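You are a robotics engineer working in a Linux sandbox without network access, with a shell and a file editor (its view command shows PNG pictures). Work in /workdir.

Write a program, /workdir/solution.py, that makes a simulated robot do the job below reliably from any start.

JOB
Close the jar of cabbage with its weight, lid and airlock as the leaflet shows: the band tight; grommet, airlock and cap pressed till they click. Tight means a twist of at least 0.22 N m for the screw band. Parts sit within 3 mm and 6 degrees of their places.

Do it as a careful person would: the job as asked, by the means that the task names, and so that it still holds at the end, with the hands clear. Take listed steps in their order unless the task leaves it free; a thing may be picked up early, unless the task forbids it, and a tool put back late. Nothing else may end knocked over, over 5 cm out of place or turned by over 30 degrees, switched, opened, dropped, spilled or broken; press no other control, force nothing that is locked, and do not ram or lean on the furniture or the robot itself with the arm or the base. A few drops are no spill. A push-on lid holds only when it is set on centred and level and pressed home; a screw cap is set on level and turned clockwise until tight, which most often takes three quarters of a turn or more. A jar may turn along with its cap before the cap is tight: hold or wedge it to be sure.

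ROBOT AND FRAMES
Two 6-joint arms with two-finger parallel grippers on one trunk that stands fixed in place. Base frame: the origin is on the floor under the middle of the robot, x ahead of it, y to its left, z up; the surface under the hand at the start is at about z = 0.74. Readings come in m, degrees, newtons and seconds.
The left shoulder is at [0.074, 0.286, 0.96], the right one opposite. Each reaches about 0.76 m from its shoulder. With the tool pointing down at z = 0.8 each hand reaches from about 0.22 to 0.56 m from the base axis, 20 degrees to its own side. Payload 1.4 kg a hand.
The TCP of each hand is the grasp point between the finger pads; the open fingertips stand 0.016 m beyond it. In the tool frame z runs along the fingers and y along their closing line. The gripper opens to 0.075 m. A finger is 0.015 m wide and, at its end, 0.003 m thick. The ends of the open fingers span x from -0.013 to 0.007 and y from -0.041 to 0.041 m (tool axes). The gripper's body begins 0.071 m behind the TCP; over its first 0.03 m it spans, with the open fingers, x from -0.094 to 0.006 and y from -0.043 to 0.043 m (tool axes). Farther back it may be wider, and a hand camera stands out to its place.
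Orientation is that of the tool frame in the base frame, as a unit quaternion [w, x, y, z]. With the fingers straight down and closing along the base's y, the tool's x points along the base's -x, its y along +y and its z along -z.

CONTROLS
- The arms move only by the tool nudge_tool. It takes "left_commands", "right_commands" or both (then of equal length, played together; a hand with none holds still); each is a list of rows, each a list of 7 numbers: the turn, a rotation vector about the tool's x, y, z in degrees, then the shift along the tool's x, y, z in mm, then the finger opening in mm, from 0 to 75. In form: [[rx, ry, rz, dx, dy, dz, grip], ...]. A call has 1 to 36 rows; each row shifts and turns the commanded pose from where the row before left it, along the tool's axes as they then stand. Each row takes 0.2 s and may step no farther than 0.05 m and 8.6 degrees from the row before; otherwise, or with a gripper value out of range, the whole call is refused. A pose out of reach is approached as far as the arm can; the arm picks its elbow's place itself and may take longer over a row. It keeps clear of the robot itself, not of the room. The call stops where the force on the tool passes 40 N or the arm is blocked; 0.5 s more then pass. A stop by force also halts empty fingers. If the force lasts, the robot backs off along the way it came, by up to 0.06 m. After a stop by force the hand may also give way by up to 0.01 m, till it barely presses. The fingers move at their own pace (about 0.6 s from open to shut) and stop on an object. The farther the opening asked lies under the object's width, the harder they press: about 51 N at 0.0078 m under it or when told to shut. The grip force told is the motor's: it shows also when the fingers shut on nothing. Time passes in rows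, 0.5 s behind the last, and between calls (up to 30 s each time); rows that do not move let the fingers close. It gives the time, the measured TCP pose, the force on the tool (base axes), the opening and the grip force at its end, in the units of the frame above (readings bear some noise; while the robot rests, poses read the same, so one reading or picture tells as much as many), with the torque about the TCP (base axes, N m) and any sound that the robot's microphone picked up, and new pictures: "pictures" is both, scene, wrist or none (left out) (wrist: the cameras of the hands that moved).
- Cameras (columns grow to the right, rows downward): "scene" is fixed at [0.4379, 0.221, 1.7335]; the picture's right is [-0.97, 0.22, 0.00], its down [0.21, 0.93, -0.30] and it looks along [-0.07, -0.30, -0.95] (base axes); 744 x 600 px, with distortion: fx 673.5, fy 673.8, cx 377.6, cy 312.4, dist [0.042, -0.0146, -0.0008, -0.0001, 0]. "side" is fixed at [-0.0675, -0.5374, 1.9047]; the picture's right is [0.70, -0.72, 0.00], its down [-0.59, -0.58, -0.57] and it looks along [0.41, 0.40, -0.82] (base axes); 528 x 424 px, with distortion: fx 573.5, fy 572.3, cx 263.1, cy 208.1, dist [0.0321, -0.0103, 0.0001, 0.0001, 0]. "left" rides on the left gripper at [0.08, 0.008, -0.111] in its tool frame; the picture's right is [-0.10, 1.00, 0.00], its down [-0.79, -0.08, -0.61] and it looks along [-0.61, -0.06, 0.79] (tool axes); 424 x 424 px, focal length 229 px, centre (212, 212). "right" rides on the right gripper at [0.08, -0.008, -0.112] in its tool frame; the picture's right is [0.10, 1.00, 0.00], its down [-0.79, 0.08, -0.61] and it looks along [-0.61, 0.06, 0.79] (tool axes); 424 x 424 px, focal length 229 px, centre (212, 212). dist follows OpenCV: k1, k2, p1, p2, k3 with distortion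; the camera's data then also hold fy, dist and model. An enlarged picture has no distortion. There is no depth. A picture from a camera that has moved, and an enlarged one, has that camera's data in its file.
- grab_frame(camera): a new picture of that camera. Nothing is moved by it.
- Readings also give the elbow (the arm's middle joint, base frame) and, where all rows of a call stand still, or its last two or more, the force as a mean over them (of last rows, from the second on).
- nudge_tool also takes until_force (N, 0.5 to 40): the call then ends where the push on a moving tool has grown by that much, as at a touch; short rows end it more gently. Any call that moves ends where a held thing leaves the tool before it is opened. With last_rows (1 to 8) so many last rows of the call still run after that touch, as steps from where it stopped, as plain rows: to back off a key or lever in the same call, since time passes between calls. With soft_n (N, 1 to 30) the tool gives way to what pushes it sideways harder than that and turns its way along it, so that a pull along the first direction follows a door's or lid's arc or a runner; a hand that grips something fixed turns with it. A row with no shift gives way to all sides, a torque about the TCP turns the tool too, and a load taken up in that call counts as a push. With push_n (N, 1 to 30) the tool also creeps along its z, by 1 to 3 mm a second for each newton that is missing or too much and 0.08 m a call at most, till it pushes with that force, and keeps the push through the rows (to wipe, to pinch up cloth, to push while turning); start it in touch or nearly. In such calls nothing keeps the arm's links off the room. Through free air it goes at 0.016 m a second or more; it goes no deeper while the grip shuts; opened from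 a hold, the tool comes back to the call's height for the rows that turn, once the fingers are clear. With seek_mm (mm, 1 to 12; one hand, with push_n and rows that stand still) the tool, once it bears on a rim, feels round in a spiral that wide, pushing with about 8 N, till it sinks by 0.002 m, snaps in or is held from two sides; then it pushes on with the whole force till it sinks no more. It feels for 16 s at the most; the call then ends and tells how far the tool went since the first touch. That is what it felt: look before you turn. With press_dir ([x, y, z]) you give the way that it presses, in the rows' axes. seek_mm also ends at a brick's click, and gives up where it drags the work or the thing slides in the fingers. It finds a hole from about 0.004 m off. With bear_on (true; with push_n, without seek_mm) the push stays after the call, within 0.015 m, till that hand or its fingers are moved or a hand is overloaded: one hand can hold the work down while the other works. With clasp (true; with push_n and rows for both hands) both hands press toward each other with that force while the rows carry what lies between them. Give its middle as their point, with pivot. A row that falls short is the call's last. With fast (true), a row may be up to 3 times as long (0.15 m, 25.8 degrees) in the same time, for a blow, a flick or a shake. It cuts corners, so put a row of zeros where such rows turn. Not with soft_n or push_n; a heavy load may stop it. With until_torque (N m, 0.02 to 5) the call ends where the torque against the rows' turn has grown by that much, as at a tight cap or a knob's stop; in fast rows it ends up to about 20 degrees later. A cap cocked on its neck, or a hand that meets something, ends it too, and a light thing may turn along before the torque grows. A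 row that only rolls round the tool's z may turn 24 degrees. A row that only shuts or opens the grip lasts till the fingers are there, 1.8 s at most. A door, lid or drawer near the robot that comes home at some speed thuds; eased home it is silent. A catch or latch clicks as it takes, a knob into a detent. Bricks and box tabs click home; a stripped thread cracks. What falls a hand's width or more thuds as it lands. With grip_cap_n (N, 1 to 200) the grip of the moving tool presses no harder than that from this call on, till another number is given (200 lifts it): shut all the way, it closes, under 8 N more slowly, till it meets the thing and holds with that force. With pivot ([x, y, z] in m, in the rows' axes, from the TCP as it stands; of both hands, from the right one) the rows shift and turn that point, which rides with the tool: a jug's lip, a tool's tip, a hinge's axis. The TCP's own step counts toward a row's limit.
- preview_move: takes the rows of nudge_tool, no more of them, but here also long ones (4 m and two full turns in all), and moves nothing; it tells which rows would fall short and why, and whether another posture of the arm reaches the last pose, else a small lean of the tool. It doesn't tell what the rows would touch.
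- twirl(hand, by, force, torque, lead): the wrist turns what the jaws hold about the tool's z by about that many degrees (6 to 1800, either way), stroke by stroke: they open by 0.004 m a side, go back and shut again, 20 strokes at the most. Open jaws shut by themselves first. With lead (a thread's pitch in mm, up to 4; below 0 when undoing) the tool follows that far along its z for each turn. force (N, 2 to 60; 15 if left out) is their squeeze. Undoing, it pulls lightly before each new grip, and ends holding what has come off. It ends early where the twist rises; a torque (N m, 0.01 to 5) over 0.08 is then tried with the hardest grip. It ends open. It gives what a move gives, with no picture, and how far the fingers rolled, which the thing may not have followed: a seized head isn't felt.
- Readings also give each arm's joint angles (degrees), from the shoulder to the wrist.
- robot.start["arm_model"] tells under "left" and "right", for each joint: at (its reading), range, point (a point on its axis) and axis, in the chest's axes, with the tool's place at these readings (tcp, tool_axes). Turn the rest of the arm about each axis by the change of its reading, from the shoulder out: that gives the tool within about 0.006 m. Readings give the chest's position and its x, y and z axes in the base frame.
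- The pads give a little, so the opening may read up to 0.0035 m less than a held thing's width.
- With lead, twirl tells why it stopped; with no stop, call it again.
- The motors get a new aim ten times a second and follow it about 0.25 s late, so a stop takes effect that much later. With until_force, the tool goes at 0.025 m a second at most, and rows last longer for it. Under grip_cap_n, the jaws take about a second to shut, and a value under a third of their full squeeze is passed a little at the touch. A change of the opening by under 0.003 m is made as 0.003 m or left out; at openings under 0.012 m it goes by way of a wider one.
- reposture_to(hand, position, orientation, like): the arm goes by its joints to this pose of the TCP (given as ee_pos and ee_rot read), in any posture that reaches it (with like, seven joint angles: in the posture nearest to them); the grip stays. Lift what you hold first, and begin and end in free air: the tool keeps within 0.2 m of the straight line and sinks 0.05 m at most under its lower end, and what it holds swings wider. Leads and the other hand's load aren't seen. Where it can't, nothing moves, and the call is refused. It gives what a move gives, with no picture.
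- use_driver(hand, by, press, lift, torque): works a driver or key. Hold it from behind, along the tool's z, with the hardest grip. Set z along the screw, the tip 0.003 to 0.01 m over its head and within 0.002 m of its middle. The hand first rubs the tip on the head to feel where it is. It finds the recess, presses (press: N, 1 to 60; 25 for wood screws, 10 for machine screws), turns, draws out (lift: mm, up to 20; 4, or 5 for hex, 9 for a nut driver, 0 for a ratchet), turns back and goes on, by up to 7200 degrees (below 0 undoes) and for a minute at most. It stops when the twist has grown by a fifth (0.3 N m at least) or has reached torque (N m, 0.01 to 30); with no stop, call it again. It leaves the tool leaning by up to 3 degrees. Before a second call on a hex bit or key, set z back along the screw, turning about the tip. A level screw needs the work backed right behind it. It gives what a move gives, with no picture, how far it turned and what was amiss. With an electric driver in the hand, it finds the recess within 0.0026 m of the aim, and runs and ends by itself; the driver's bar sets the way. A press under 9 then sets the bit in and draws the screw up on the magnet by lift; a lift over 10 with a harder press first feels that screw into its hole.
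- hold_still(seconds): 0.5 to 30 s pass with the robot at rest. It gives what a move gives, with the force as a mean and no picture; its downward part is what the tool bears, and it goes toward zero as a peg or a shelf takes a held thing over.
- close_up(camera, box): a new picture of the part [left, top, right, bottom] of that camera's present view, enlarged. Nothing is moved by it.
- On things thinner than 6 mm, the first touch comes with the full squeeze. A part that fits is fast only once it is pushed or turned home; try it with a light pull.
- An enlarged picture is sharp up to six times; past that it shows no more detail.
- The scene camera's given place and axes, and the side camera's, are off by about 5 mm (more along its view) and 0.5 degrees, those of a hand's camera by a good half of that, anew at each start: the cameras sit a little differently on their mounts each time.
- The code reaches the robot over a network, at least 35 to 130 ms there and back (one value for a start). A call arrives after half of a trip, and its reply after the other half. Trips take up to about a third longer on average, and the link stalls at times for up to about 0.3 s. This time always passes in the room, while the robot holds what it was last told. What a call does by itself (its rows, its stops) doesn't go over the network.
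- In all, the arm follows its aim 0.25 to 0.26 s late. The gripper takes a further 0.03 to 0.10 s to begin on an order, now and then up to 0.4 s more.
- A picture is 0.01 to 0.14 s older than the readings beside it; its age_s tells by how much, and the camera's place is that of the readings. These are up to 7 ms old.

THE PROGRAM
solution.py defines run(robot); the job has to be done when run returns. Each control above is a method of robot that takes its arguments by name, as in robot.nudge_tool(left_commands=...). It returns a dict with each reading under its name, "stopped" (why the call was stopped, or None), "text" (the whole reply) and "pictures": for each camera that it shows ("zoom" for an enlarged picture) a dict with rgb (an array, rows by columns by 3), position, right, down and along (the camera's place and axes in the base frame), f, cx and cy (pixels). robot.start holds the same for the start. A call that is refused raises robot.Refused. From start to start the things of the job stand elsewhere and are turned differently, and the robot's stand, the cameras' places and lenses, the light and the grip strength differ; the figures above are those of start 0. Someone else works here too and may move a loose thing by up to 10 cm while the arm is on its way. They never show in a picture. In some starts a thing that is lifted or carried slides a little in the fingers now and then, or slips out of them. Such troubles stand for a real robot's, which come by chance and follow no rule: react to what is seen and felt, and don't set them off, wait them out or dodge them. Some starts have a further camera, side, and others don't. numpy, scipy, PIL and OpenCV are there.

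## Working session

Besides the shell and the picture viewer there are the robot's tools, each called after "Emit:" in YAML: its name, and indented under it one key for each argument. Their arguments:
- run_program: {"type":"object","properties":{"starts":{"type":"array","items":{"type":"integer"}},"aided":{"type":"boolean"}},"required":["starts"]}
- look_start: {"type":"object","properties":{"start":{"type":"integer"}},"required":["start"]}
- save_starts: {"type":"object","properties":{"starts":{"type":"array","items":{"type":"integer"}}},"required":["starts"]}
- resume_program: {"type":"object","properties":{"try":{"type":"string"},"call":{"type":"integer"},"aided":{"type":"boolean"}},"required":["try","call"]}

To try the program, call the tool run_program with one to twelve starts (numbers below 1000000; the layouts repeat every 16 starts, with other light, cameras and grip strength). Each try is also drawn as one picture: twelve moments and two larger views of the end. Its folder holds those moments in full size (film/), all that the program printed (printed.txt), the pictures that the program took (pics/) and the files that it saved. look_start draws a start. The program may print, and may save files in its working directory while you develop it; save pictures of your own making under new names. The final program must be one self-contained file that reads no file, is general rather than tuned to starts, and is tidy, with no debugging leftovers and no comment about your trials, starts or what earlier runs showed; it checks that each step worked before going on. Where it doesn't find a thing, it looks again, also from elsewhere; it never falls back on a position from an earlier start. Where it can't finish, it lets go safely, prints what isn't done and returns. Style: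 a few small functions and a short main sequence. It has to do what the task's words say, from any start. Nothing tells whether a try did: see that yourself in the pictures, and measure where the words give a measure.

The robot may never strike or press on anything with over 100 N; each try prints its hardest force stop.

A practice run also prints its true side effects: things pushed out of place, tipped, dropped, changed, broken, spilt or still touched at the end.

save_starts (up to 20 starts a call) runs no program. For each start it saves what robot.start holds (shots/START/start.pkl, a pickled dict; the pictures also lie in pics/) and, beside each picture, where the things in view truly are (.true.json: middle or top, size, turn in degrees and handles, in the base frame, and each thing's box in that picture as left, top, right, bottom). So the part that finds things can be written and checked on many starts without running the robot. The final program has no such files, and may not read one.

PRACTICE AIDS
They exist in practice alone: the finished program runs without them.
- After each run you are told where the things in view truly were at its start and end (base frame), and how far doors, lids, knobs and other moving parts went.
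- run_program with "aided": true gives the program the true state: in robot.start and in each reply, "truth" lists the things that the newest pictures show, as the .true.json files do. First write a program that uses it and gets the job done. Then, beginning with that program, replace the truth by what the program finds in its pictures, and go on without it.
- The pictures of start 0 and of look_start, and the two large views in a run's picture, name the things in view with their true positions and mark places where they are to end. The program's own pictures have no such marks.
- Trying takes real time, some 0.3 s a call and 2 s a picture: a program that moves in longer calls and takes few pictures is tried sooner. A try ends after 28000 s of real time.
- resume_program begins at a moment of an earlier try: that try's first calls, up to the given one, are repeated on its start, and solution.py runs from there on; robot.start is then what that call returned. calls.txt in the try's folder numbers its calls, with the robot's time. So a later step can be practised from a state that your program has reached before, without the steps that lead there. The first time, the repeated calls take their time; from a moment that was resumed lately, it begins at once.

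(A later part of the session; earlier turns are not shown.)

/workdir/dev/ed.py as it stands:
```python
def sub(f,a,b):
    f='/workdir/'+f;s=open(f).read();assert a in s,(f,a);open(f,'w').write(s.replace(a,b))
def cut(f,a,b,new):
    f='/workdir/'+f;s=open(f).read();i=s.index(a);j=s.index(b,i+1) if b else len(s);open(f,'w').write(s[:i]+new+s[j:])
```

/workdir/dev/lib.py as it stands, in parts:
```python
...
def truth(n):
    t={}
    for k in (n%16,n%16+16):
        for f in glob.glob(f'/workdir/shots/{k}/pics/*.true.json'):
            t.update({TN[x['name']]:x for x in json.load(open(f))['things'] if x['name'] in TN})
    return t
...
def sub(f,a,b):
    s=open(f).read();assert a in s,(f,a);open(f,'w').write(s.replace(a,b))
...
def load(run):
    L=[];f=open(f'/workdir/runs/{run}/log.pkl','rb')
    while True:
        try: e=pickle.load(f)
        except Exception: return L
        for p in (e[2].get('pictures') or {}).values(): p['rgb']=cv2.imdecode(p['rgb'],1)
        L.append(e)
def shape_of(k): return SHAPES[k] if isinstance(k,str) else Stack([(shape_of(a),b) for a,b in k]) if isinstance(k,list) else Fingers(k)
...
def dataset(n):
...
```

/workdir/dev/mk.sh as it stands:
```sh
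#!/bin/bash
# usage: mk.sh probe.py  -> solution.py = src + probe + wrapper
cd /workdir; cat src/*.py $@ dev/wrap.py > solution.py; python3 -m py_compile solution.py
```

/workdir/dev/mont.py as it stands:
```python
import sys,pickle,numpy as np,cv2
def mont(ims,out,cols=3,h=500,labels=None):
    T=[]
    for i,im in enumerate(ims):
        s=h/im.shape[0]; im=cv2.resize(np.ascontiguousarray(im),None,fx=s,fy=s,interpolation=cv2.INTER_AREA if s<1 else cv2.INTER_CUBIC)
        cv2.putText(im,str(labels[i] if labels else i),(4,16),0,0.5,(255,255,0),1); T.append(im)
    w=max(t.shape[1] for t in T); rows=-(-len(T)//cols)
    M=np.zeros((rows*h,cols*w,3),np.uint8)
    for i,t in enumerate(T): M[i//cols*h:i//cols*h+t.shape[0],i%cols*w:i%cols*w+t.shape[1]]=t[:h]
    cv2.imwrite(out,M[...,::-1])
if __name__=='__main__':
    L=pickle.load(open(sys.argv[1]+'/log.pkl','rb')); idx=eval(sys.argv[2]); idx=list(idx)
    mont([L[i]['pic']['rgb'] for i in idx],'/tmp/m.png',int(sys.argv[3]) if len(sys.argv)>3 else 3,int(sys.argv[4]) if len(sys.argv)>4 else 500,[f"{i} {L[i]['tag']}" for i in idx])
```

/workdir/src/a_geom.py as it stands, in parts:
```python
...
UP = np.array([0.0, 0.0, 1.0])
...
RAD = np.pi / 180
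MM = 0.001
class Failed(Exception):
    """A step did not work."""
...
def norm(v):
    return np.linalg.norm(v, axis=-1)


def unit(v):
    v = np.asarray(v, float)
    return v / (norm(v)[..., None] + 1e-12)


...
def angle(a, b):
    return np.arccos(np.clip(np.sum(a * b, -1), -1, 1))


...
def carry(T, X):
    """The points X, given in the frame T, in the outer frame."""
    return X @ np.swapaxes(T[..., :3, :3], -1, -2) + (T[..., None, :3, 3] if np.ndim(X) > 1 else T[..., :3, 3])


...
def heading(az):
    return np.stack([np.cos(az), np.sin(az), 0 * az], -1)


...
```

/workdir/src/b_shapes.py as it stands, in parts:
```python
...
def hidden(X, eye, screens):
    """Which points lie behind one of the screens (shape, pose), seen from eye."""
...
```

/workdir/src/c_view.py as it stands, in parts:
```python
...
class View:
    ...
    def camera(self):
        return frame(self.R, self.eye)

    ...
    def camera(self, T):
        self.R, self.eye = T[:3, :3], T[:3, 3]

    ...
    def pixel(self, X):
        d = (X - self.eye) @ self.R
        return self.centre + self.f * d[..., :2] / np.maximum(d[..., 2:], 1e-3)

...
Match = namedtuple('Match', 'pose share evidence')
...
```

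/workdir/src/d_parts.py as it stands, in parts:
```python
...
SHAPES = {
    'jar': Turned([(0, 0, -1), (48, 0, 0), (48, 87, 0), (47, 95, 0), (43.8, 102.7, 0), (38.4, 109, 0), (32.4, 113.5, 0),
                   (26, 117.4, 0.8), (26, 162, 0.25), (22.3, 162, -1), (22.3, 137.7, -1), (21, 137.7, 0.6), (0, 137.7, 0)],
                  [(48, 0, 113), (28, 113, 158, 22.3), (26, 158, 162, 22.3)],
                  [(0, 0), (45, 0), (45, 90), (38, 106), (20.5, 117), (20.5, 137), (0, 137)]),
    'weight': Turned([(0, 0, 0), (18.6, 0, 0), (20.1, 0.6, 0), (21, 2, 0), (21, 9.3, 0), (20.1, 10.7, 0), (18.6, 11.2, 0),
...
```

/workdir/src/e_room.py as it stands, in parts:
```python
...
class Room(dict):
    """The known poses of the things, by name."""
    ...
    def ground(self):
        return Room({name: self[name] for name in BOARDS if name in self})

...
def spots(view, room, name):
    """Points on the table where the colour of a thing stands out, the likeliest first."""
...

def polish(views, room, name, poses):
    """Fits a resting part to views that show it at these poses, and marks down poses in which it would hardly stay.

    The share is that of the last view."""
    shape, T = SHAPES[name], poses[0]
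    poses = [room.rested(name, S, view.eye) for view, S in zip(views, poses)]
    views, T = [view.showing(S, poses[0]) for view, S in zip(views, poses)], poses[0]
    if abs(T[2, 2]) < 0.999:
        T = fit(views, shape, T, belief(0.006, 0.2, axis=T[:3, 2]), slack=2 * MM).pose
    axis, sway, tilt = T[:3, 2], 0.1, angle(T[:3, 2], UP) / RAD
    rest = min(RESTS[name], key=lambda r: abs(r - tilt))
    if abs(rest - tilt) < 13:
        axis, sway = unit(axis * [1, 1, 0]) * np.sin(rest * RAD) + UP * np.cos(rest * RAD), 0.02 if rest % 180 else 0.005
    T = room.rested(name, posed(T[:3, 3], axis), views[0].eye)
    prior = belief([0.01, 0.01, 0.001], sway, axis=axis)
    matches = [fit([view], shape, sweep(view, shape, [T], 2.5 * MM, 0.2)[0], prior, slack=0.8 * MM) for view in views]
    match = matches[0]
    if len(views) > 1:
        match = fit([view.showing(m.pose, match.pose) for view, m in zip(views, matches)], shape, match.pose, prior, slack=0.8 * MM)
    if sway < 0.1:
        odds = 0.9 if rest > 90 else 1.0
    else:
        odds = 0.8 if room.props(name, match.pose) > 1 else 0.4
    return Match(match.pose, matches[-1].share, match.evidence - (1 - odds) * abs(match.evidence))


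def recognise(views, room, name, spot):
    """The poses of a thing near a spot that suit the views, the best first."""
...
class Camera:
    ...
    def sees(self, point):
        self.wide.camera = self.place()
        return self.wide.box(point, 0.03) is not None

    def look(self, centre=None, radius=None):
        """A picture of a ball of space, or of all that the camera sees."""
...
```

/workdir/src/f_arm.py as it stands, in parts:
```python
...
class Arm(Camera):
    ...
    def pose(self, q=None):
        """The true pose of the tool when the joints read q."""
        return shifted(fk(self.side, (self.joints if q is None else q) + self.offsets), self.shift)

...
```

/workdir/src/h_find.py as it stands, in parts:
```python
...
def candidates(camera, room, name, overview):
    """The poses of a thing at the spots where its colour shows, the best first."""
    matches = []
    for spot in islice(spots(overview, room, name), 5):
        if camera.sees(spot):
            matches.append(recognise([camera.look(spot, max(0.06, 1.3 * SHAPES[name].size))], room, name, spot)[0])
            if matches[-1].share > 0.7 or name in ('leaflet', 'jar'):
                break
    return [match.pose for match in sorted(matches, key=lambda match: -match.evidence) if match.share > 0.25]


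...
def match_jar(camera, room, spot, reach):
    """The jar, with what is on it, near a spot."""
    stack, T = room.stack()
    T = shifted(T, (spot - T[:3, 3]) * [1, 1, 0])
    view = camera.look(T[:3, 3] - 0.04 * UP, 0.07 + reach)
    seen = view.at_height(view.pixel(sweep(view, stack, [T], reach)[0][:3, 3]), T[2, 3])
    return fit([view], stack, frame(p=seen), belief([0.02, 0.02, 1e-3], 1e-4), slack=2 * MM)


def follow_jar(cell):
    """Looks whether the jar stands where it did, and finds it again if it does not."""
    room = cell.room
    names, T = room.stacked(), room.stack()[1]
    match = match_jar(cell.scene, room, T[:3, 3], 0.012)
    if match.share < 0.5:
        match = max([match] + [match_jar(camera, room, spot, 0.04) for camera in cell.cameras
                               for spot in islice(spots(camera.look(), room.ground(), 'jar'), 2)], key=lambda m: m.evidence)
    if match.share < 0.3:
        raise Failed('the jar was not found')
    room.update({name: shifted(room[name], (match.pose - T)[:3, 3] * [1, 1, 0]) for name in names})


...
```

View /tmp/m.png

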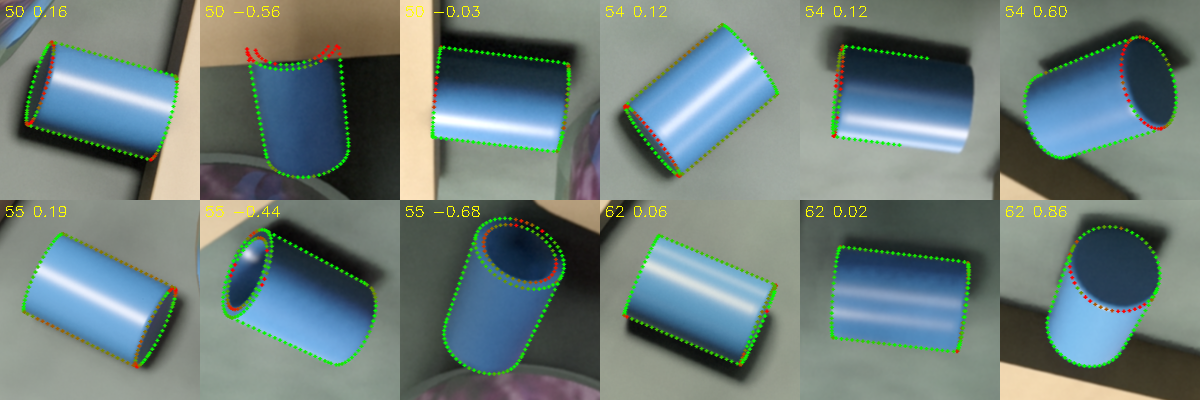

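```bash
cd /workdir; cat > /tmp/e.py <<'EOF'
exec(open('/workdir/dev/ed.py').read())
f='src/e_room.py'
sub(f,'''def polish(views''','''def end_evidence(view, T):
    """How well the end of the bell that a view shows suits a pose, -1 to 1: only the closed end is evenly shaded."""
    facing = unit(view.eye - T[:3, 3]) @ T[:3, 2]
    X = carry(T, np.concatenate([r * MM * heading(np.arange(16) * np.pi / 8) for r in (2, 4.5, 7)]))
    X += np.sign(facing) * T[:3, 2] * SHAPES['bell'].height / 2
    if abs(facing) < 0.35 or hidden(X, view.eye, view.screens).mean() > 0.1:
        return 0.0
    low, high = np.percentile(cv2.remap(view.rgb, np.float32(view.pixel(X))[None], None, cv2.INTER_LINEAR).mean(2) + 5, [10, 90])
    return np.sign(facing) * np.clip((0.45 - np.log(high / low)) / 0.2, -1, 1)


def polish(views''')
sub(f,"    return Match(match.pose, matches[-1].share, match.evidence - (1 - odds) * abs(match.evidence))","""    ends = sum(end_evidence(view, m.pose) * m.share for view, m in zip(views, matches) if name == 'bell')
    return Match(match.pose, matches[-1].share, match.evidence - (1 - odds) * abs(match.evidence) + 1.2 * ends)""")
f='src/h_find.py'
sub(f,"        if camera.sees(spot):","        if camera.sees(spot) and all(norm(spot - m.pose[:3, 3]) > 1.3 * SHAPES[name].size or m.share < 0.5 for m in matches):")
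sub(f,"view = camera.look(T[:3, 3] - 0.04 * UP, 0.07 + reach)","view = camera.look(T[:3, 3] - 0.04 * UP, 0.115)")
cut(f,"    if match.share < 0.5:\n        match = max","    room.update({name: shifted",'''    for camera, enough in zip(cell.cameras, (0.48, 0.35)):
        if match.share < enough:
            others = [match_jar(camera, room, spot, 0.04) for spot in islice(spots(camera.look(), room.ground(), 'jar'), 2)]
            match = max([match, *others], key=lambda m: m.evidence)
    if match.share < 0.3:
        raise Failed('the jar was not found')
''')
sub('src/i_handle.py',"    if match.share < 0.5:\n        raise Failed('the jar","    if match.share < 0.42:\n        raise Failed('the jar")
EOF
python3 /tmp/e.py; dev/mk.sh; cat > dev/q5.py <<'EOF'
exec(open('/workdir/dev/lib.py').read());cv2.setNumThreads(1)
for n in map(int,sys.argv[2:]):
    room,data,tr,L=dataset(n);run=glob.glob(f'/workdir/runs/0[23][90]_start{n}')[0];R,new=pickle.load(open(run+'/recal.pkl','rb'));room=Room(R);tr=truth(n)
    for k in sys.argv[1].split(','):
        for v in data[k]:
            if v.n in new: v.camera,g,S=new[v.n];v.screens=[(shape_of(a),b) for a,b in S]
        line=f'{n} {k} t{tr[k]["tilt"]}'
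        for m in(2,3):
            M=recognise(data[k][:m],room,k,room[k][:3,3]);b=M[0];riv=next((x for x in M if angle(x.pose[:3,2],b.pose[:3,2])>25*RAD),b)
            line+=f' | {b.pose[:3,2].round(1)} sh {b.share:.2f} margin {b.evidence-riv.evidence:.1f}'
        print(line)
EOF
python3 dev/q5.py bell 48 50 54 55 60 62 63
```

```text
48 bell t0 | [-0.  0.  1.] sh 0.79 margin 2.8 | [-0.  0.  1.] sh 0.73 margin 4.7
50 bell t89 | [0. 1. 0.] sh 0.69 margin 0.2 | [0. 1. 0.] sh 0.85 margin 0.3
54 bell t89 | [-1. -0.  0.] sh 0.71 margin 0.0 | [-1. -0.  0.] sh 0.82 margin 2.0
55 bell t89 | [-0.1  1.   0. ] sh 0.79 margin 2.4 | [-0.1  1.   0. ] sh 0.69 margin 4.5
60 bell t0 | [-0.  0.  1.] sh 0.77 margin 2.8 | [0. 0. 1.] sh 0.81 margin 3.8
62 bell t89 | [-1.  -0.2  0. ] sh 0.86 margin 0.2 | [-1.  -0.2  0. ] sh 0.86 margin 2.2
63 bell t0 | [-0.  0.  1.] sh 0.80 margin 3.1 | [-0.  0.  1.] sh 0.79 margin 4.0
```

Emit:
run_program:
  starts: [64,65,66,67,68,69,70,71,72,76,77,78]
  aided: true

```text
start 64: the program ran to its end; ended at 1569 s after 1003 calls; force stops 0; side effects: kraut cap is still touched; picture: runs/032_start64/film.png
truly, at the start (base frame, m): fermenting jar middle [0.416, -0.057, 0.821], turned -108.0 degrees; clay weight middle [0.484, 0.08, 0.768], turned -101.0 degrees; sealing ring middle [0.527, 0.19, 0.762], turned 180.0 degrees; pierced lid middle [0.34, 0.094, 0.761], turned 22.0 degrees; float bell middle [0.511, -0.32, 0.756], turned -43.0 degrees; screw band middle [0.383, 0.229, 0.763], turned -133.0 degrees; rubber grommet middle [0.512, -0.262, 0.748], turned -57.0 degrees; airlock body middle [0.459, -0.158, 0.757], turned 87.0 degrees; airlock cap middle [0.352, -0.287, 0.758], turned -79.0 degrees; airlock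 board middle [0.43, -0.26, 0.749], turned -90.0 degrees; lid board middle [0.448, 0.134, 0.749], turned -101.0 degrees
truly, at the end (base frame, m): fermenting jar middle [0.415, -0.049, 0.821], turned -134.0 degrees; clay weight middle [0.415, -0.049, 0.888], turned -141.0 degrees; sealing ring middle [0.415, -0.049, 0.901], turned 119.0 degrees; pierced lid middle [0.415, -0.049, 0.909], turned -76.0 degrees; float bell middle [0.413, -0.05, 0.955], turned -7.0 degrees; screw band middle [0.415, -0.049, 0.9], turned -22.0 degrees; rubber grommet middle [0.415, -0.049, 0.918], turned -28.0 degrees; airlock body middle [0.415, -0.049, 0.949], turned 26.0 degrees; airlock cap middle [0.323, -0.428, 0.995], turned -99.0 degrees; airlock board middle [0.428, -0.26, 0.749], turned -90.0 degrees

start 65: the program ran to its end; ended at 1589 s after 1045 calls; force stops 0; side effects: kraut airlock is still touched; picture: runs/032_start65/film.png
truly, at the start (base frame, m): fermenting jar middle [0.504, -0.053, 0.821], turned 105.0 degrees; clay weight middle [0.495, 0.127, 0.768], turned 137.0 degrees; sealing ring middle [0.544, 0.21, 0.762], turned -87.0 degrees; pierced lid middle [0.394, 0.104, 0.753], turned 167.0 degrees; float bell middle [0.483, -0.145, 0.774], turned 42.0 degrees; screw band middle [0.437, 0.228, 0.768], turned -44.0 degrees; rubber grommet middle [0.389, -0.178, 0.75], turned -91.0 degrees; airlock body middle [0.571, -0.247, 0.757], turned 3.0 degrees; airlock cap middle [0.444, -0.246, 0.764], turned -90.0 degrees; airlock board middle [0.48, -0.21, 0.749], turned -90.0 degrees; lid board middle [0.5, 0.161, 0.749], turned -87.0 degrees
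truly, at the end (base frame, m): fermenting jar middle [0.505, -0.048, 0.821], turned 76.0 degrees; clay weight middle [0.505, -0.048, 0.888], turned 96.0 degrees; sealing ring middle [0.505, -0.048, 0.901], turned -139.0 degrees; pierced lid middle [0.505, -0.048, 0.909], turned 103.0 degrees; float bell middle [0.482, -0.145, 0.774], turned 41.0 degrees; screw band middle [0.505, -0.048, 0.9], turned 77.0 degrees; rubber grommet middle [0.504, -0.047, 0.919], turned 23.0 degrees; airlock body middle [0.328, -0.418, 1.003], turned 76.0 degrees; airlock cap middle [0.521, -0.23, 0.764], turned -114.0 degrees; airlock board middle [0.479, -0.21, 0.749], turned -90.0 degrees
truly, parts that move: pizza box right back ear turns from 90 (shut) to 0 (open) degrees: 0 at the start, 0 to 0 on the way, 0 at the end

start 66: the program ran to its end; ended at 1422 s after 887 calls; force stops 0; side effects: kraut grommet is still touched; picture: runs/032_start66/film.png
truly, at the start (base frame, m): fermenting jar middle [0.453, -0.108, 0.821], turned -89.0 degrees; clay weight middle [0.51, 0.065, 0.768], turned -31.0 degrees; sealing ring middle [0.483, 0.199, 0.762], turned -89.0 degrees; pierced lid middle [0.411, 0.071, 0.766], turned 32.0 degrees; float bell middle [0.423, -0.174, 0.751], turned 180.0 degrees; screw band middle [0.376, 0.155, 0.768], turned 89.0 degrees; rubber grommet middle [0.349, -0.221, 0.748], turned 137.0 degrees; airlock body middle [0.505, -0.376, 0.757], turned -99.0 degrees; airlock cap middle [0.366, -0.327, 0.757], turned 32.0 degrees; airlock board middle [0.43, -0.26, 0.749], turned -90.0 degrees; lid board middle [0.438, 0.152, 0.749], turned -89.0 degrees
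truly, at the end (base frame, m): fermenting jar middle [0.508, -0.111, 0.821], turned -138.0 degrees; clay weight middle [0.509, -0.111, 0.888], turned -88.0 degrees; sealing ring middle [0.508, -0.111, 0.901], turned -159.0 degrees; pierced lid middle [0.508, -0.111, 0.909], turned -39.0 degrees; float bell middle [0.423, -0.174, 0.751], turned 180.0 degrees; screw band middle [0.508, -0.111, 0.9], turned -169.0 degrees; rubber grommet middle [0.091, -0.582, 1.075], turned 61.0 degrees; airlock body middle [0.505, -0.376, 0.757], turned -99.0 degrees; airlock cap middle [0.366, -0.327, 0.757], turned 32.0 degrees

start 67: the program ran to its end; ended at 1329 s after 971 calls; force stops 0; side effects: none; picture: runs/032_start67/film.png
truly, at the start (base frame, m): fermenting jar middle [0.417, -0.059, 0.821], turned 156.0 degrees; clay weight middle [0.401, 0.055, 0.768], turned -164.0 degrees; sealing ring middle [0.425, 0.173, 0.762], turned -88.0 degrees; pierced lid middle [0.336, 0.078, 0.766], turned -88.0 degrees; float bell middle [0.511, -0.255, 0.756], turned -114.0 degrees; screw band middle [0.309, 0.223, 0.762], turned 56.0 degrees; rubber grommet middle [0.412, -0.177, 0.748], turned 91.0 degrees; airlock body middle [0.535, -0.396, 0.757], turned 15.0 degrees; airlock cap middle [0.355, -0.312, 0.759], turned -153.0 degrees; lid board middle [0.381, 0.126, 0.749], turned -88.0 degrees; airlock board middle [0.43, -0.26, 0.749], turned -90.0 degrees
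truly, at the end (base frame, m): fermenting jar middle [0.418, -0.06, 0.821], turned 145.0 degrees; clay weight middle [0.416, -0.061, 0.888], turned 171.0 degrees; sealing ring middle [0.417, -0.06, 0.901], turned -125.0 degrees; pierced lid middle [0.417, -0.06, 0.909], turned -119.0 degrees; float bell middle [0.417, -0.063, 0.955], turned -76.0 degrees; screw band middle [0.418, -0.06, 0.9], turned 112.0 degrees; rubber grommet middle [0.417, -0.06, 0.918], turned 38.0 degrees; airlock body middle [0.417, -0.06, 0.949], turned 141.0 degrees; airlock cap middle [0.417, -0.06, 0.984], turned 166.0 degrees

start 68: the program ran to its end; ended at 1609 s after 1151 calls; force stops 0; side effects: none; picture: runs/032_start68/film.png
truly, at the start (base frame, m): fermenting jar middle [0.478, -0.079, 0.821], turned -3.0 degrees; clay weight middle [0.532, 0.103, 0.768], turned -52.0 degrees; sealing ring middle [0.512, 0.196, 0.762], turned 101.0 degrees; pierced lid middle [0.454, 0.036, 0.766], turned -65.0 degrees; float bell middle [0.512, -0.275, 0.774], turned -86.0 degrees; screw band middle [0.414, 0.114, 0.768], turned 180.0 degrees; rubber grommet middle [0.412, -0.223, 0.758], turned -88.0 degrees; airlock body middle [0.411, -0.382, 0.757], turned -111.0 degrees; airlock cap middle [0.332, -0.279, 0.746], turned -163.0 degrees; airlock board middle [0.449, -0.258, 0.749], turned -88.0 degrees; lid board middle [0.49, 0.128, 0.749], turned -72.0 degrees
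truly, at the end (base frame, m): fermenting jar middle [0.478, -0.076, 0.821], turned -21.0 degrees; clay weight middle [0.478, -0.078, 0.888], turned -89.0 degrees; sealing ring middle [0.479, -0.076, 0.901], turned 61.0 degrees; pierced lid middle [0.479, -0.076, 0.909], turned -101.0 degrees; float bell middle [0.479, -0.079, 0.955], turned -57.0 degrees; screw band middle [0.478, -0.076, 0.9], turned -51.0 degrees; rubber grommet middle [0.479, -0.076, 0.918], turned -62.0 degrees; airlock body middle [0.479, -0.076, 0.949], turned 178.0 degrees; airlock cap middle [0.479, -0.076, 0.984], turned 33.0 degrees
truly, parts that move: pizza box right side turns from 90 (shut) to 0 (open) degrees: 0 at the start, 0 to 0 on the way, 0 at the end; pizza box right back ear turns from 90 (shut) to 0 (open) degrees: 0 at the start, 0 to 0 on the way, 0 at the end; pizza box right front ear turns from 90 (shut) to 0 (open) degrees: -0 at the start, -0 to -0 on the way, -0 at the end; pizza box right lid wing turns from 90 (shut) to 0 (open) degrees: 0 at the start, 0 to 0 on the way, 0 at the end

start 69: the program ran to its end; ended at 2322 s after 917 calls; force stops 0; side effects: none; picture: runs/032_start69/film.png
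truly, at the start (base frame, m): fermenting jar middle [0.402, -0.075, 0.821], turned -90.0 degrees; clay weight middle [0.439, 0.07, 0.768], turned -146.0 degrees; sealing ring middle [0.495, 0.211, 0.759], turned 119.0 degrees; pierced lid middle [0.351, 0.116, 0.766], turned -9.0 degrees; float bell middle [0.417, -0.177, 0.756], turned -102.0 degrees; screw band middle [0.388, 0.182, 0.768], turned -101.0 degrees; rubber grommet middle [0.376, -0.223, 0.758], turned -92.0 degrees; airlock body middle [0.318, -0.214, 0.757], turned -171.0 degrees; airlock cap middle [0.38, -0.336, 0.759], turned 109.0 degrees; airlock board middle [0.411, -0.26, 0.749], turned -92.0 degrees; lid board middle [0.425, 0.128, 0.749], turned -101.0 degrees
truly, at the end (base frame, m): fermenting jar middle [0.402, -0.075, 0.821], turned -90.0 degrees; clay weight middle [0.403, -0.076, 0.888], turned -157.0 degrees; sealing ring middle [0.403, -0.076, 0.901], turned 6.0 degrees; pierced lid middle [0.221, 0.069, 0.054], turned -149.0 degrees; float bell middle [0.417, -0.177, 0.756], turned -102.0 degrees; screw band middle [0.388, 0.181, 0.768], turned -101.0 degrees; rubber grommet middle [0.376, -0.223, 0.758], turned -92.0 degrees; airlock body middle [0.318, -0.214, 0.757], turned -171.0 degrees; airlock cap middle [0.38, -0.336, 0.759], turned 109.0 degrees; airlock board middle [0.411, -0.26, 0.749], turned -92.0 degrees; lid board middle [0.425, 0.127, 0.749], turned -101.0 degrees; airlock leaflet middle [0.705, -0.013, 0.873], turned -88.0 degrees

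start 70: the program ran to its end; ended at 2480 s after 1293 calls; force stops 0; side effects: kraut grommet is still touched; picture: runs/032_start70/film.png
truly, at the start (base frame, m): fermenting jar middle [0.479, -0.064, 0.821], turned -13.0 degrees; clay weight middle [0.53, 0.143, 0.768], turned -139.0 degrees; sealing ring middle [0.531, 0.245, 0.762], turned -130.0 degrees; pierced lid middle [0.442, 0.045, 0.753], turned -100.0 degrees; float bell middle [0.318, -0.264, 0.751], turned -91.0 degrees; screw band middle [0.391, 0.146, 0.763], turned -151.0 degrees; rubber grommet middle [0.515, -0.238, 0.749], turned 107.0 degrees; airlock body middle [0.422, -0.399, 0.757], turned 7.0 degrees; airlock cap middle [0.415, -0.339, 0.758], turned 0.0 degrees; airlock board middle [0.43, -0.26, 0.749], turned -90.0 degrees; lid board middle [0.492, 0.162, 0.749], turned -82.0 degrees
truly, at the end (base frame, m): fermenting jar middle [0.483, -0.05, 0.821], turned -46.0 degrees; clay weight middle [0.485, -0.05, 0.888], turned 177.0 degrees; sealing ring middle [0.484, -0.05, 0.901], turned 138.0 degrees; pierced lid middle [0.484, -0.05, 0.909], turned -107.0 degrees; float bell middle [0.318, -0.264, 0.751], turned -91.0 degrees; screw band middle [0.483, -0.05, 0.9], turned -52.0 degrees; rubber grommet middle [0.592, -0.112, 0.804], turned 152.0 degrees; airlock body middle [0.422, -0.399, 0.757], turned 7.0 degrees; airlock cap middle [0.415, -0.339, 0.758], turned 0.0 degrees; airlock leaflet middle [0.739, -0.034, 0.873], turned -83.0 degrees; airlock board middle [0.43, -0.26, 0.749], turned -90.0 degrees; lid board middle [0.492, 0.163, 0.749], turned -82.0 degrees

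start 71: the program ran to its end; ended at 829 s after 561 calls; force stops 0; side effects: kraut grommet is still touched; picture: runs/032_start71/film.png
truly, at the start (base frame, m): fermenting jar middle [0.401, 0.013, 0.821], turned -57.0 degrees; clay weight middle [0.476, 0.182, 0.768], turned 29.0 degrees; sealing ring middle [0.46, 0.324, 0.762], turned 63.0 degrees; pierced lid middle [0.342, 0.145, 0.753], turned 109.0 degrees; float bell middle [0.437, -0.055, 0.751], turned -174.0 degrees; screw band middle [0.307, 0.344, 0.761], turned -21.0 degrees; rubber grommet middle [0.271, -0.116, 0.748], turned 88.0 degrees; airlock body middle [0.492, -0.294, 0.757], turned 124.0 degrees; airlock cap middle [0.416, -0.144, 0.764], turned 63.0 degrees; airlock board middle [0.38, -0.16, 0.749], turned -90.0 degrees; lid board middle [0.402, 0.257, 0.749], turned -87.0 degrees; airlock leaflet middle [0.68, 0.061, 0.873], turned -75.0 degrees
truly, at the end (base frame, m): fermenting jar middle [0.403, 0.016, 0.821], turned -69.0 degrees; clay weight middle [0.404, 0.016, 0.888], turned -7.0 degrees; sealing ring middle [0.402, 0.016, 0.901], turned 1.0 degrees; pierced lid middle [0.402, 0.016, 0.909], turned 109.0 degrees; float bell middle [0.437, -0.055, 0.751], turned -174.0 degrees; screw band middle [0.403, 0.016, 0.9], turned 20.0 degrees; rubber grommet middle [0.106, 0.56, 1.069], turned -102.0 degrees; airlock body middle [0.492, -0.294, 0.757], turned 124.0 degrees; airlock cap middle [0.416, -0.144, 0.764], turned 63.0 degrees

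start 72: the program ran to its end; ended at 1627 s after 1026 calls; force stops 0; side effects: kraut airlock on the floor; picture: runs/032_start72/film.png
truly, at the start (base frame, m): fermenting jar middle [0.528, -0.033, 0.821], turned -158.0 degrees; clay weight middle [0.62, 0.16, 0.761], turned -74.0 degrees; sealing ring middle [0.545, 0.216, 0.762], turned -118.0 degrees; pierced lid middle [0.446, 0.14, 0.766], turned 117.0 degrees; float bell middle [0.438, -0.164, 0.774], turned -83.0 degrees; screw band middle [0.52, 0.331, 0.763], turned 61.0 degrees; rubber grommet middle [0.404, -0.177, 0.758], turned -83.0 degrees; airlock body middle [0.581, -0.172, 0.757], turned 96.0 degrees; airlock cap middle [0.422, -0.265, 0.764], turned 84.0 degrees; airlock board middle [0.444, -0.209, 0.749], turned -83.0 degrees; lid board middle [0.504, 0.214, 0.749], turned -63.0 degrees
truly, at the end (base frame, m): fermenting jar middle [0.528, -0.031, 0.821], turned -173.0 degrees; clay weight middle [0.528, -0.031, 0.888], turned -106.0 degrees; sealing ring middle [0.528, -0.031, 0.901], turned -156.0 degrees; pierced lid middle [0.528, -0.03, 0.909], turned 90.0 degrees; float bell middle [0.436, -0.164, 0.774], turned -82.0 degrees; screw band middle [0.528, -0.031, 0.9], turned 127.0 degrees; rubber grommet middle [0.528, -0.03, 0.919], turned -57.0 degrees; airlock body middle [1.356, 0.561, 0.017], turned 141.0 degrees; airlock cap middle [0.422, -0.265, 0.764], turned 85.0 degrees; airlock board middle [0.443, -0.209, 0.749], turned -83.0 degrees; lid board middle [0.504, 0.214, 0.749], turned -63.0 degrees; airlock leaflet middle [0.773, -0.099, 0.873], turned -97.0 degrees

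start 76: the program ran to its end; ended at 1202 s after 961 calls; force stops 0; side effects: none; picture: runs/032_start76/film.png
truly, at the start (base frame, m): fermenting jar middle [0.438, -0.021, 0.821], turned -21.0 degrees; clay weight middle [0.487, 0.098, 0.768], turned 41.0 degrees; sealing ring middle [0.567, 0.173, 0.762], turned -41.0 degrees; pierced lid middle [0.415, 0.177, 0.766], turned -109.0 degrees; float bell middle [0.538, -0.185, 0.774], turned -157.0 degrees; screw band middle [0.473, 0.289, 0.764], turned -15.0 degrees; rubber grommet middle [0.397, -0.156, 0.748], turned 71.0 degrees; airlock body middle [0.6, -0.325, 0.757], turned 48.0 degrees; airlock cap middle [0.45, -0.21, 0.764], turned 83.0 degrees; airlock board middle [0.48, -0.21, 0.749], turned -90.0 degrees; lid board middle [0.493, 0.177, 0.749], turned -118.0 degrees
truly, at the end (base frame, m): fermenting jar middle [0.441, -0.015, 0.821], turned -57.0 degrees; clay weight middle [0.441, -0.016, 0.888], turned -8.0 degrees; sealing ring middle [0.441, -0.016, 0.901], turned -98.0 degrees; pierced lid middle [0.441, -0.015, 0.909], turned -157.0 degrees; float bell middle [0.44, -0.018, 0.955], turned -135.0 degrees; screw band middle [0.441, -0.015, 0.9], turned 34.0 degrees; rubber grommet middle [0.441, -0.015, 0.918], turned 73.0 degrees; airlock body middle [0.441, -0.015, 0.949], turned 29.0 degrees; airlock cap middle [0.441, -0.015, 0.984], turned 111.0 degrees

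start 77: the program ran to its end; ended at 959 s after 626 calls; force stops 0; side effects: kraut grommet is still touched; picture: runs/032_start77/film.png
truly, at the start (base frame, m): fermenting jar middle [0.568, -0.128, 0.821], turned -14.0 degrees; clay weight middle [0.61, 0.067, 0.768], turned 160.0 degrees; sealing ring middle [0.54, 0.174, 0.762], turned 158.0 degrees; pierced lid middle [0.468, 0.041, 0.766], turned 166.0 degrees; float bell middle [0.562, -0.24, 0.774], turned 83.0 degrees; screw band middle [0.438, 0.148, 0.768], turned 118.0 degrees; rubber grommet middle [0.497, -0.275, 0.758], turned -88.0 degrees; airlock body middle [0.593, -0.445, 0.757], turned -167.0 degrees; airlock cap middle [0.512, -0.328, 0.764], turned -137.0 degrees; airlock board middle [0.534, -0.309, 0.749], turned -88.0 degrees
truly, at the end (base frame, m): fermenting jar middle [0.568, -0.124, 0.821], turned -25.0 degrees; clay weight middle [0.569, -0.123, 0.888], turned 137.0 degrees; pierced lid middle [0.567, -0.124, 0.909], turned 129.0 degrees; float bell middle [0.55, -0.253, 0.774], turned 91.0 degrees; screw band middle [0.568, -0.124, 0.9], turned -97.0 degrees; rubber grommet middle [0.109, -0.555, 1.061], turned -159.0 degrees; airlock body middle [0.593, -0.445, 0.757], turned -167.0 degrees; airlock cap middle [0.513, -0.346, 0.764], turned -130.0 degrees
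truly, parts that move: pizza box right front ear turns from 90 (shut) to 0 (open) degrees: -0 at the start, -0 to -0 on the way, -0 at the end; pizza box right side turns from 90 (shut) to 0 (open) degrees: 0 at the start, 0 to 0 on the way, 0 at the end; pizza box right lid wing turns from 90 (shut) to 0 (open) degrees: 0 at the start, 0 to 0 on the way, 0 at the end

start 78: the program ran to its end; ended at 1216 s after 775 calls; force stops 0; side effects: none; picture: runs/032_start78/film.png
truly, at the start (base frame, m): fermenting jar middle [0.488, -0.047, 0.821], turned -85.0 degrees; clay weight middle [0.55, 0.105, 0.761], turned -115.0 degrees; sealing ring middle [0.505, 0.195, 0.762], turned -137.0 degrees; pierced lid middle [0.394, 0.086, 0.766], turned -108.0 degrees; float bell middle [0.368, -0.197, 0.751], turned 103.0 degrees; screw band middle [0.343, 0.243, 0.762], turned 32.0 degrees; rubber grommet middle [0.577, -0.244, 0.748], turned -64.0 degrees; airlock body middle [0.506, -0.244, 0.781], turned -91.0 degrees; airlock cap middle [0.443, -0.265, 0.764], turned -147.0 degrees; airlock board middle [0.47, -0.208, 0.749], turned -91.0 degrees; lid board middle [0.445, 0.177, 0.749], turned -72.0 degrees
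truly, at the end (base frame, m): fermenting jar middle [0.512, -0.014, 0.821], turned 151.0 degrees; clay weight middle [0.512, -0.013, 0.888], turned 124.0 degrees; sealing ring middle [0.512, -0.014, 0.901], turned 83.0 degrees; pierced lid middle [0.512, -0.014, 0.909], turned 113.0 degrees; float bell middle [0.368, -0.197, 0.751], turned 103.0 degrees; screw band middle [0.512, -0.014, 0.9], turned 26.0 degrees; rubber grommet middle [0.434, 0.28, 0.75], turned -69.0 degrees; airlock body middle [0.506, -0.244, 0.781], turned -91.0 degrees; airlock cap middle [0.443, -0.265, 0.764], turned -147.0 degrees; lid board middle [0.445, 0.177, 0.749], turned -72.0 degrees; airlock leaflet middle [0.77, 0.066, 0.873], turned -93.0 degrees
```

```bash
cd /workdir; cat > dev/sum.sh <<'EOF'
#!/bin/bash
# usage: sum.sh 032  -> one summary per run
for d in /workdir/runs/$1_start*; do echo "## $(basename $d): $(grep -v '^  \[' $d/out.txt | sed -e 's/===== \([a-z]*\) \([0-9]*\) cpu.*/[\1 \2]/' | cut -c1-160 | tr '\n' ' ')"; grep -E 'STOPPED|thud|crack' $d/out.txt | cut -c1-150 | head -8; done
EOF
chmod +x dev/sum.sh; dev/sum.sh 032
```

```text
## 032_start64: [weight 53] [ring 161] [lid 233] [band 347] [grommet 565] [body 648] body: the body is not seen in the fingers body: the right arm was stopped: stopped in row 11 (right hand): the held thing left the tool; the commanded pose is now the measured one body: the body is not seen in the fingers [bell 883] [cap 936] cap: the jar is not seen where it was cap: there is no place to set the cap down cap: there is no place to set the cap down cap: there is no place to set the cap down cap: there is no place to set the cap down cap: there is no place to set the cap down cap: there is no place to set the cap down cap: there is no place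 to set the cap down the cap could not be put in place; not done: cap calls 1003 cpu 219 
  [723] STOPPED: stopped in row 11 (right hand): the held thing left the tool; the commanded pose is now the measured one thud
## 032_start65: [weight 43] weight: the weight is not seen in the fingers [ring 167] [lid 240] [band 292] [grommet 502] grommet: the grommet is not seen in the fingers grommet: the grommet is not seen in the fingers grommet: the grommet is not seen in the fingers [body 820] body: the body did not click body: the body is not seen in the fingers body: there is no place to set the body down body: there is no place to set the body down body: there is no place to set the body down body: there is no place to set the body down body: there is no place to set the body down the body could not be put in place; not done: body, bell, cap calls 1045 cpu 180 
## 032_start66: [weight 50] [ring 131] [lid 193] [band 267] [grommet 602] grommet: the right arm was stopped: stopped in row 1 (right hand): the held thing left the tool; the commanded pose is now the measured one grommet: the grommet was not found grommet: the grommet was not found grommet: no hand gets near the grommet grommet: no hand gets near the grommet grommet: no hand gets near the grommet grommet: no hand gets near the grommet grommet: no hand gets near the grommet the grommet could not be put in place; not done: grommet, body, bell, cap calls 887 cpu 212 
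  [621] STOPPED: stopped in row 1 (right hand): the held thing left the tool; the commanded pose is now the measured one 
## 032_start67: [weight 50] [ring 128] [lid 197] lid: the fingers did not get the lid [band 316] [grommet 530] [body 666] [bell 782] [cap 840] cap: the cap is not seen in the fingers the jar is closed calls 971 cpu 176 
## 032_start68: [weight 44] [ring 99] [lid 180] [band 260] [grommet 486] [body 627] body: the body did not click body: the body did not click [bell 898] bell: the bell sits askew [cap 975] the jar is closed calls 1151 cpu 161 
  [751] STOPPED: stopped in row 2 (right hand): the arm was blocked (hand on something outside); the commanded pose is now the measured one 
## 032_start69: [weight 46] [ring 117] [lid 181] lid: the right arm was stopped: stopped in row 11 (right hand): the held thing left the tool; the commanded pose is now the measured one lid: the lid was not found lid: the lid was not found lid: the lid was not found lid: the lid was not found lid: the lid was not found lid: the right arm was stopped: stopped in row 1 (right hand): the arm was blocked; the commanded pose is now the measured one lid: the lid was not found the lid could not be put in place; not done: lid, band, grommet, body, bell, cap calls 917 cpu 585 
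  [208] STOPPED: stopped in row 11 (right hand): the held thing left the tool; the commanded pose is now the measured one thud
  [209]  thud
  [795] STOPPED: stopped in row 1 (right hand): the arm was blocked; the commanded pose is now the measured one 
## 032_start70: [weight 53] [ring 151] [lid 220] [band 287] [grommet 553] grommet: the right arm was stopped: stopped in row 1 (right hand): the held thing left the tool; the commanded pose is now the measured one grommet: the grommet was not found grommet: the grommet was not found grommet: the grommet was not found grommet: the grommet was not found grommet: the grommet was not found grommet: the grommet was not found grommet: the grommet was not found the grommet could not be put in place; not done: grommet, body, bell, cap calls 1293 cpu 449 
  [574] STOPPED: stopped in row 1 (right hand): the held thing left the tool; the commanded pose is now the measured one 
## 032_start71: [weight 50] [ring 116] [lid 182] [band 233] [grommet 424] grommet: the left arm was stopped: stopped in row 1 (left hand): the held thing left the tool; the commanded pose is now the measured one grommet: the place is out of the scene camera's sight grommet: the place is out of the scene camera's sight grommet: the place is out of the scene camera's sight grommet: the place is out of the scene camera's sight grommet: the place is out of the scene camera's sight grommet: the place is out of the scene camera's sight the grommet could not be put in place; not done: grommet, body, bell, cap calls 561 cpu 120 
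  [482] STOPPED: stopped in row 1 (left hand): the held thing left the tool; the commanded pose is now the measured one 
## 032_start72: [weight 48] weight: the weight was not found [ring 263] [lid 340] [band 424] [grommet 664] [body 753] body: the body is not where it was body: the body is not where it was body: the body is not where it was body: the body is not where it was body: the right arm was stopped: stopped in row 1 (right hand): the arm was blocked (hand on something outside); the commanded pose is now the measured one body: the body did not click body: the body is not seen on the jar the body could not be put in place; not done: body, bell, cap calls 1026 cpu 293 
  [828] STOPPED: stopped in row 1 (right hand): the arm was blocked (hand on something outside); the commanded pose is now the measured one 
  [1014]  thud
  [1016]  thud, thud
## 032_start76: [weight 43] [ring 136] [lid 208] [band 290] [grommet 513] [body 654] [bell 739] [cap 828] the jar is closed calls 961 cpu 146 
## 032_start77: [weight 47] [ring 124] [lid 176] [band 240] band: the left arm has no clear way [grommet 519] grommet: the right arm was stopped: stopped in row 1 (right hand): the held thing left the tool; the commanded pose is now the measured one grommet: no hand gets near the grommet grommet: no hand gets near the grommet grommet: no hand gets near the grommet grommet: no hand gets near the grommet grommet: no hand gets near the grommet grommet: no hand gets near the grommet grommet: no hand gets near the grommet the grommet could not be put in place; not done: grommet, body, bell, cap calls 626 cpu 103 
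  [551] STOPPED: stopped in row 1 (right hand): the held thing left the tool; the commanded pose is now the measured one 
## 032_start78: [weight 48] weight: the jar is not seen where it was weight: the fingers did not get the weight [ring 204] [lid 251] [band 358] band: the band does not get tight [grommet 675] grommet: the right arm was stopped: stopped in row 20 (right hand): the held thing left the tool; the commanded pose is now the measured one grommet: no way to grasp the grommet grommet: no way to grasp the grommet grommet: no way to grasp the grommet grommet: no way to grasp the grommet grommet: no way to grasp the grommet grommet: no way to grasp the grommet grommet: no way to grasp the grommet the grommet could not be put in place; not done: grommet, body, bell, cap calls 775 cpu 204 
  [625] STOPPED: stopped in row 2 (right hand): the arm was blocked; the commanded pose is now the measured one 
  [702] STOPPED: stopped in row 20 (right hand): the held thing left the tool; the commanded pose is now the measured one thud
```

```bash
cd /workdir
for n in 64 65 66 67 68 70 71 76 77 78; do echo "$n $(grep -E 'took grommet' runs/032_start$n/out.txt | tr -d '\n')"; done; grep -h 'took' runs/032_start*/out.txt | awk '{print $3,$5,$6}' | sort | awk '{a[$1]=a[$1]" "$2"/"$3} END{for(k in a) print k,a[k]}'
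python3 - <<'EOF'
exec(open('/workdir/dev/lib.py').read())
def tail(run,a,b,side):
    f=open(f'/workdir/runs/{run}/log.pkl','rb')
    for i in range(b+1):
        nm,kw,r=pickle.load(f)
        if i>=a and nm=='nudge_tool':
            k=[x for x in kw if x.endswith('commands')][0];print(i,k[0],len(kw[k]),round(kw[k][0][6],1),kw.get('grip_cap_n'),r[side+'_width'],r[side+'_grip_force'],r['clock'],(r['stopped'] or '')[:60])
tail('032_start66',617,625,'right');print();tail('032_start77',545,554,'right')
EOF
```

```text
64   [593] took grommet width 16.2 3.9
65   [523] took grommet width 15.8 6.6  [559] took grommet width 15.6 5.4  [609] took grommet width 15.4 5.5  [663] took grommet width 16.1 5.1  [722] took grommet width 15.8 5.7
66 
67   [551] took grommet width 15.9 5.2
68   [512] took grommet width 15.6 5.5
70 
71   [445] took grommet width 13.1 9.8
76   [534] took grommet width 15.3 6.1
77 
78   [701] took grommet width 13.3 10.0
bell  20.8/11.2 20.8/11.9 20.9/12.8 20.9/6.8
cap  39.7/15.3 39.8/12.8 39.8/13.2 39.9/12.4 40.0/13.5 40.3/14.6
weight  12.6/22.9 12.6/23.6 12.7/22.3 12.8/21.9 12.8/23.5 12.8/24.6 12.9/21.7 12.9/22.7 12.9/23.3 12.9/23.6 12.9/23.7 12.9/24.2 12.9/25.0 13.0/23.5
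lid  23.0/20.2 23.0/22.6 23.2/20.3 23.2/24.1 23.5/24.2 23.6/25.8 23.7/21.9 23.8/20.8 23.8/21.0 23.8/21.8 23.9/21.6 23.9/25.6
body  32.6/10.9 32.6/12.9 32.6/16.9 33.0/12.3 33.0/13.8 33.0/14.4 33.1/14.9 33.1/15.3 33.3/14.2 33.3/9.7 33.6/9.5 7.5/28.3
ring  5.9/12.8 5.9/16.0 5.9/16.8 5.9/17.2 6.0/16.8 6.1/19.1 6.6/44.6 6.7/33.1 6.9/42.8 7.4/10.6 7.5/37.7 8.1/10.5
band  58.1/24.1 58.2/22.4 58.3/20.2 58.4/26.5 58.5/26.0 58.7/20.6 58.7/22.8 58.7/24.6 58.8/22.6 58.9/21.0 58.9/21.9 59.1/21.9
grommet  13.1/9.8 13.3/10.0 15.3/6.1 15.3/6.8 15.4/5.5 15.6/5.4 15.6/5.5 15.8/5.7 15.8/6.6 15.9/5.2 16.1/5.1 16.2/3.9
617 r 5 35.0 None 0.0346 0.0 815.8 
618 r 1 35.0 None 0.0346 0.0 816.6 
619 r 3 35.0 None 0.0346 0.0 817.8 
620 r 1 35.0 None 0.0346 0.0 818.5 
621 r 1 16.0 15 0.0157 6.7 820.3 stopped in row 1 (right hand): the held thing left the tool;
622 l 1 75.0 None 0.0157 6.2 821.1 
623 r 1 16.0 None 0.0157 6.9 821.9 
624 r 31 16.0 None 0.0157 6.2 828.7 

545 r 1 35.0 None 0.0352 0.0 830.1 
546 r 1 35.0 None 0.0352 0.0 830.9 
547 r 1 35.0 None 0.0352 0.1 831.7 
548 r 1 35.0 None 0.0352 0.1 832.5 
549 r 1 35.0 None 0.0352 0.0 833.3 
550 r 1 35.0 None 0.0352 0.2 834.1 
551 r 1 16.0 15 0.0159 6.2 836.0 stopped in row 1 (right hand): the held thing left the tool;
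552 l 1 75.0 None 0.0159 6.6 836.8 
553 r 1 16.0 None 0.0159 6.2 837.6 
554 r 35 16.0 None 0.0159 5.8 845.2 
```

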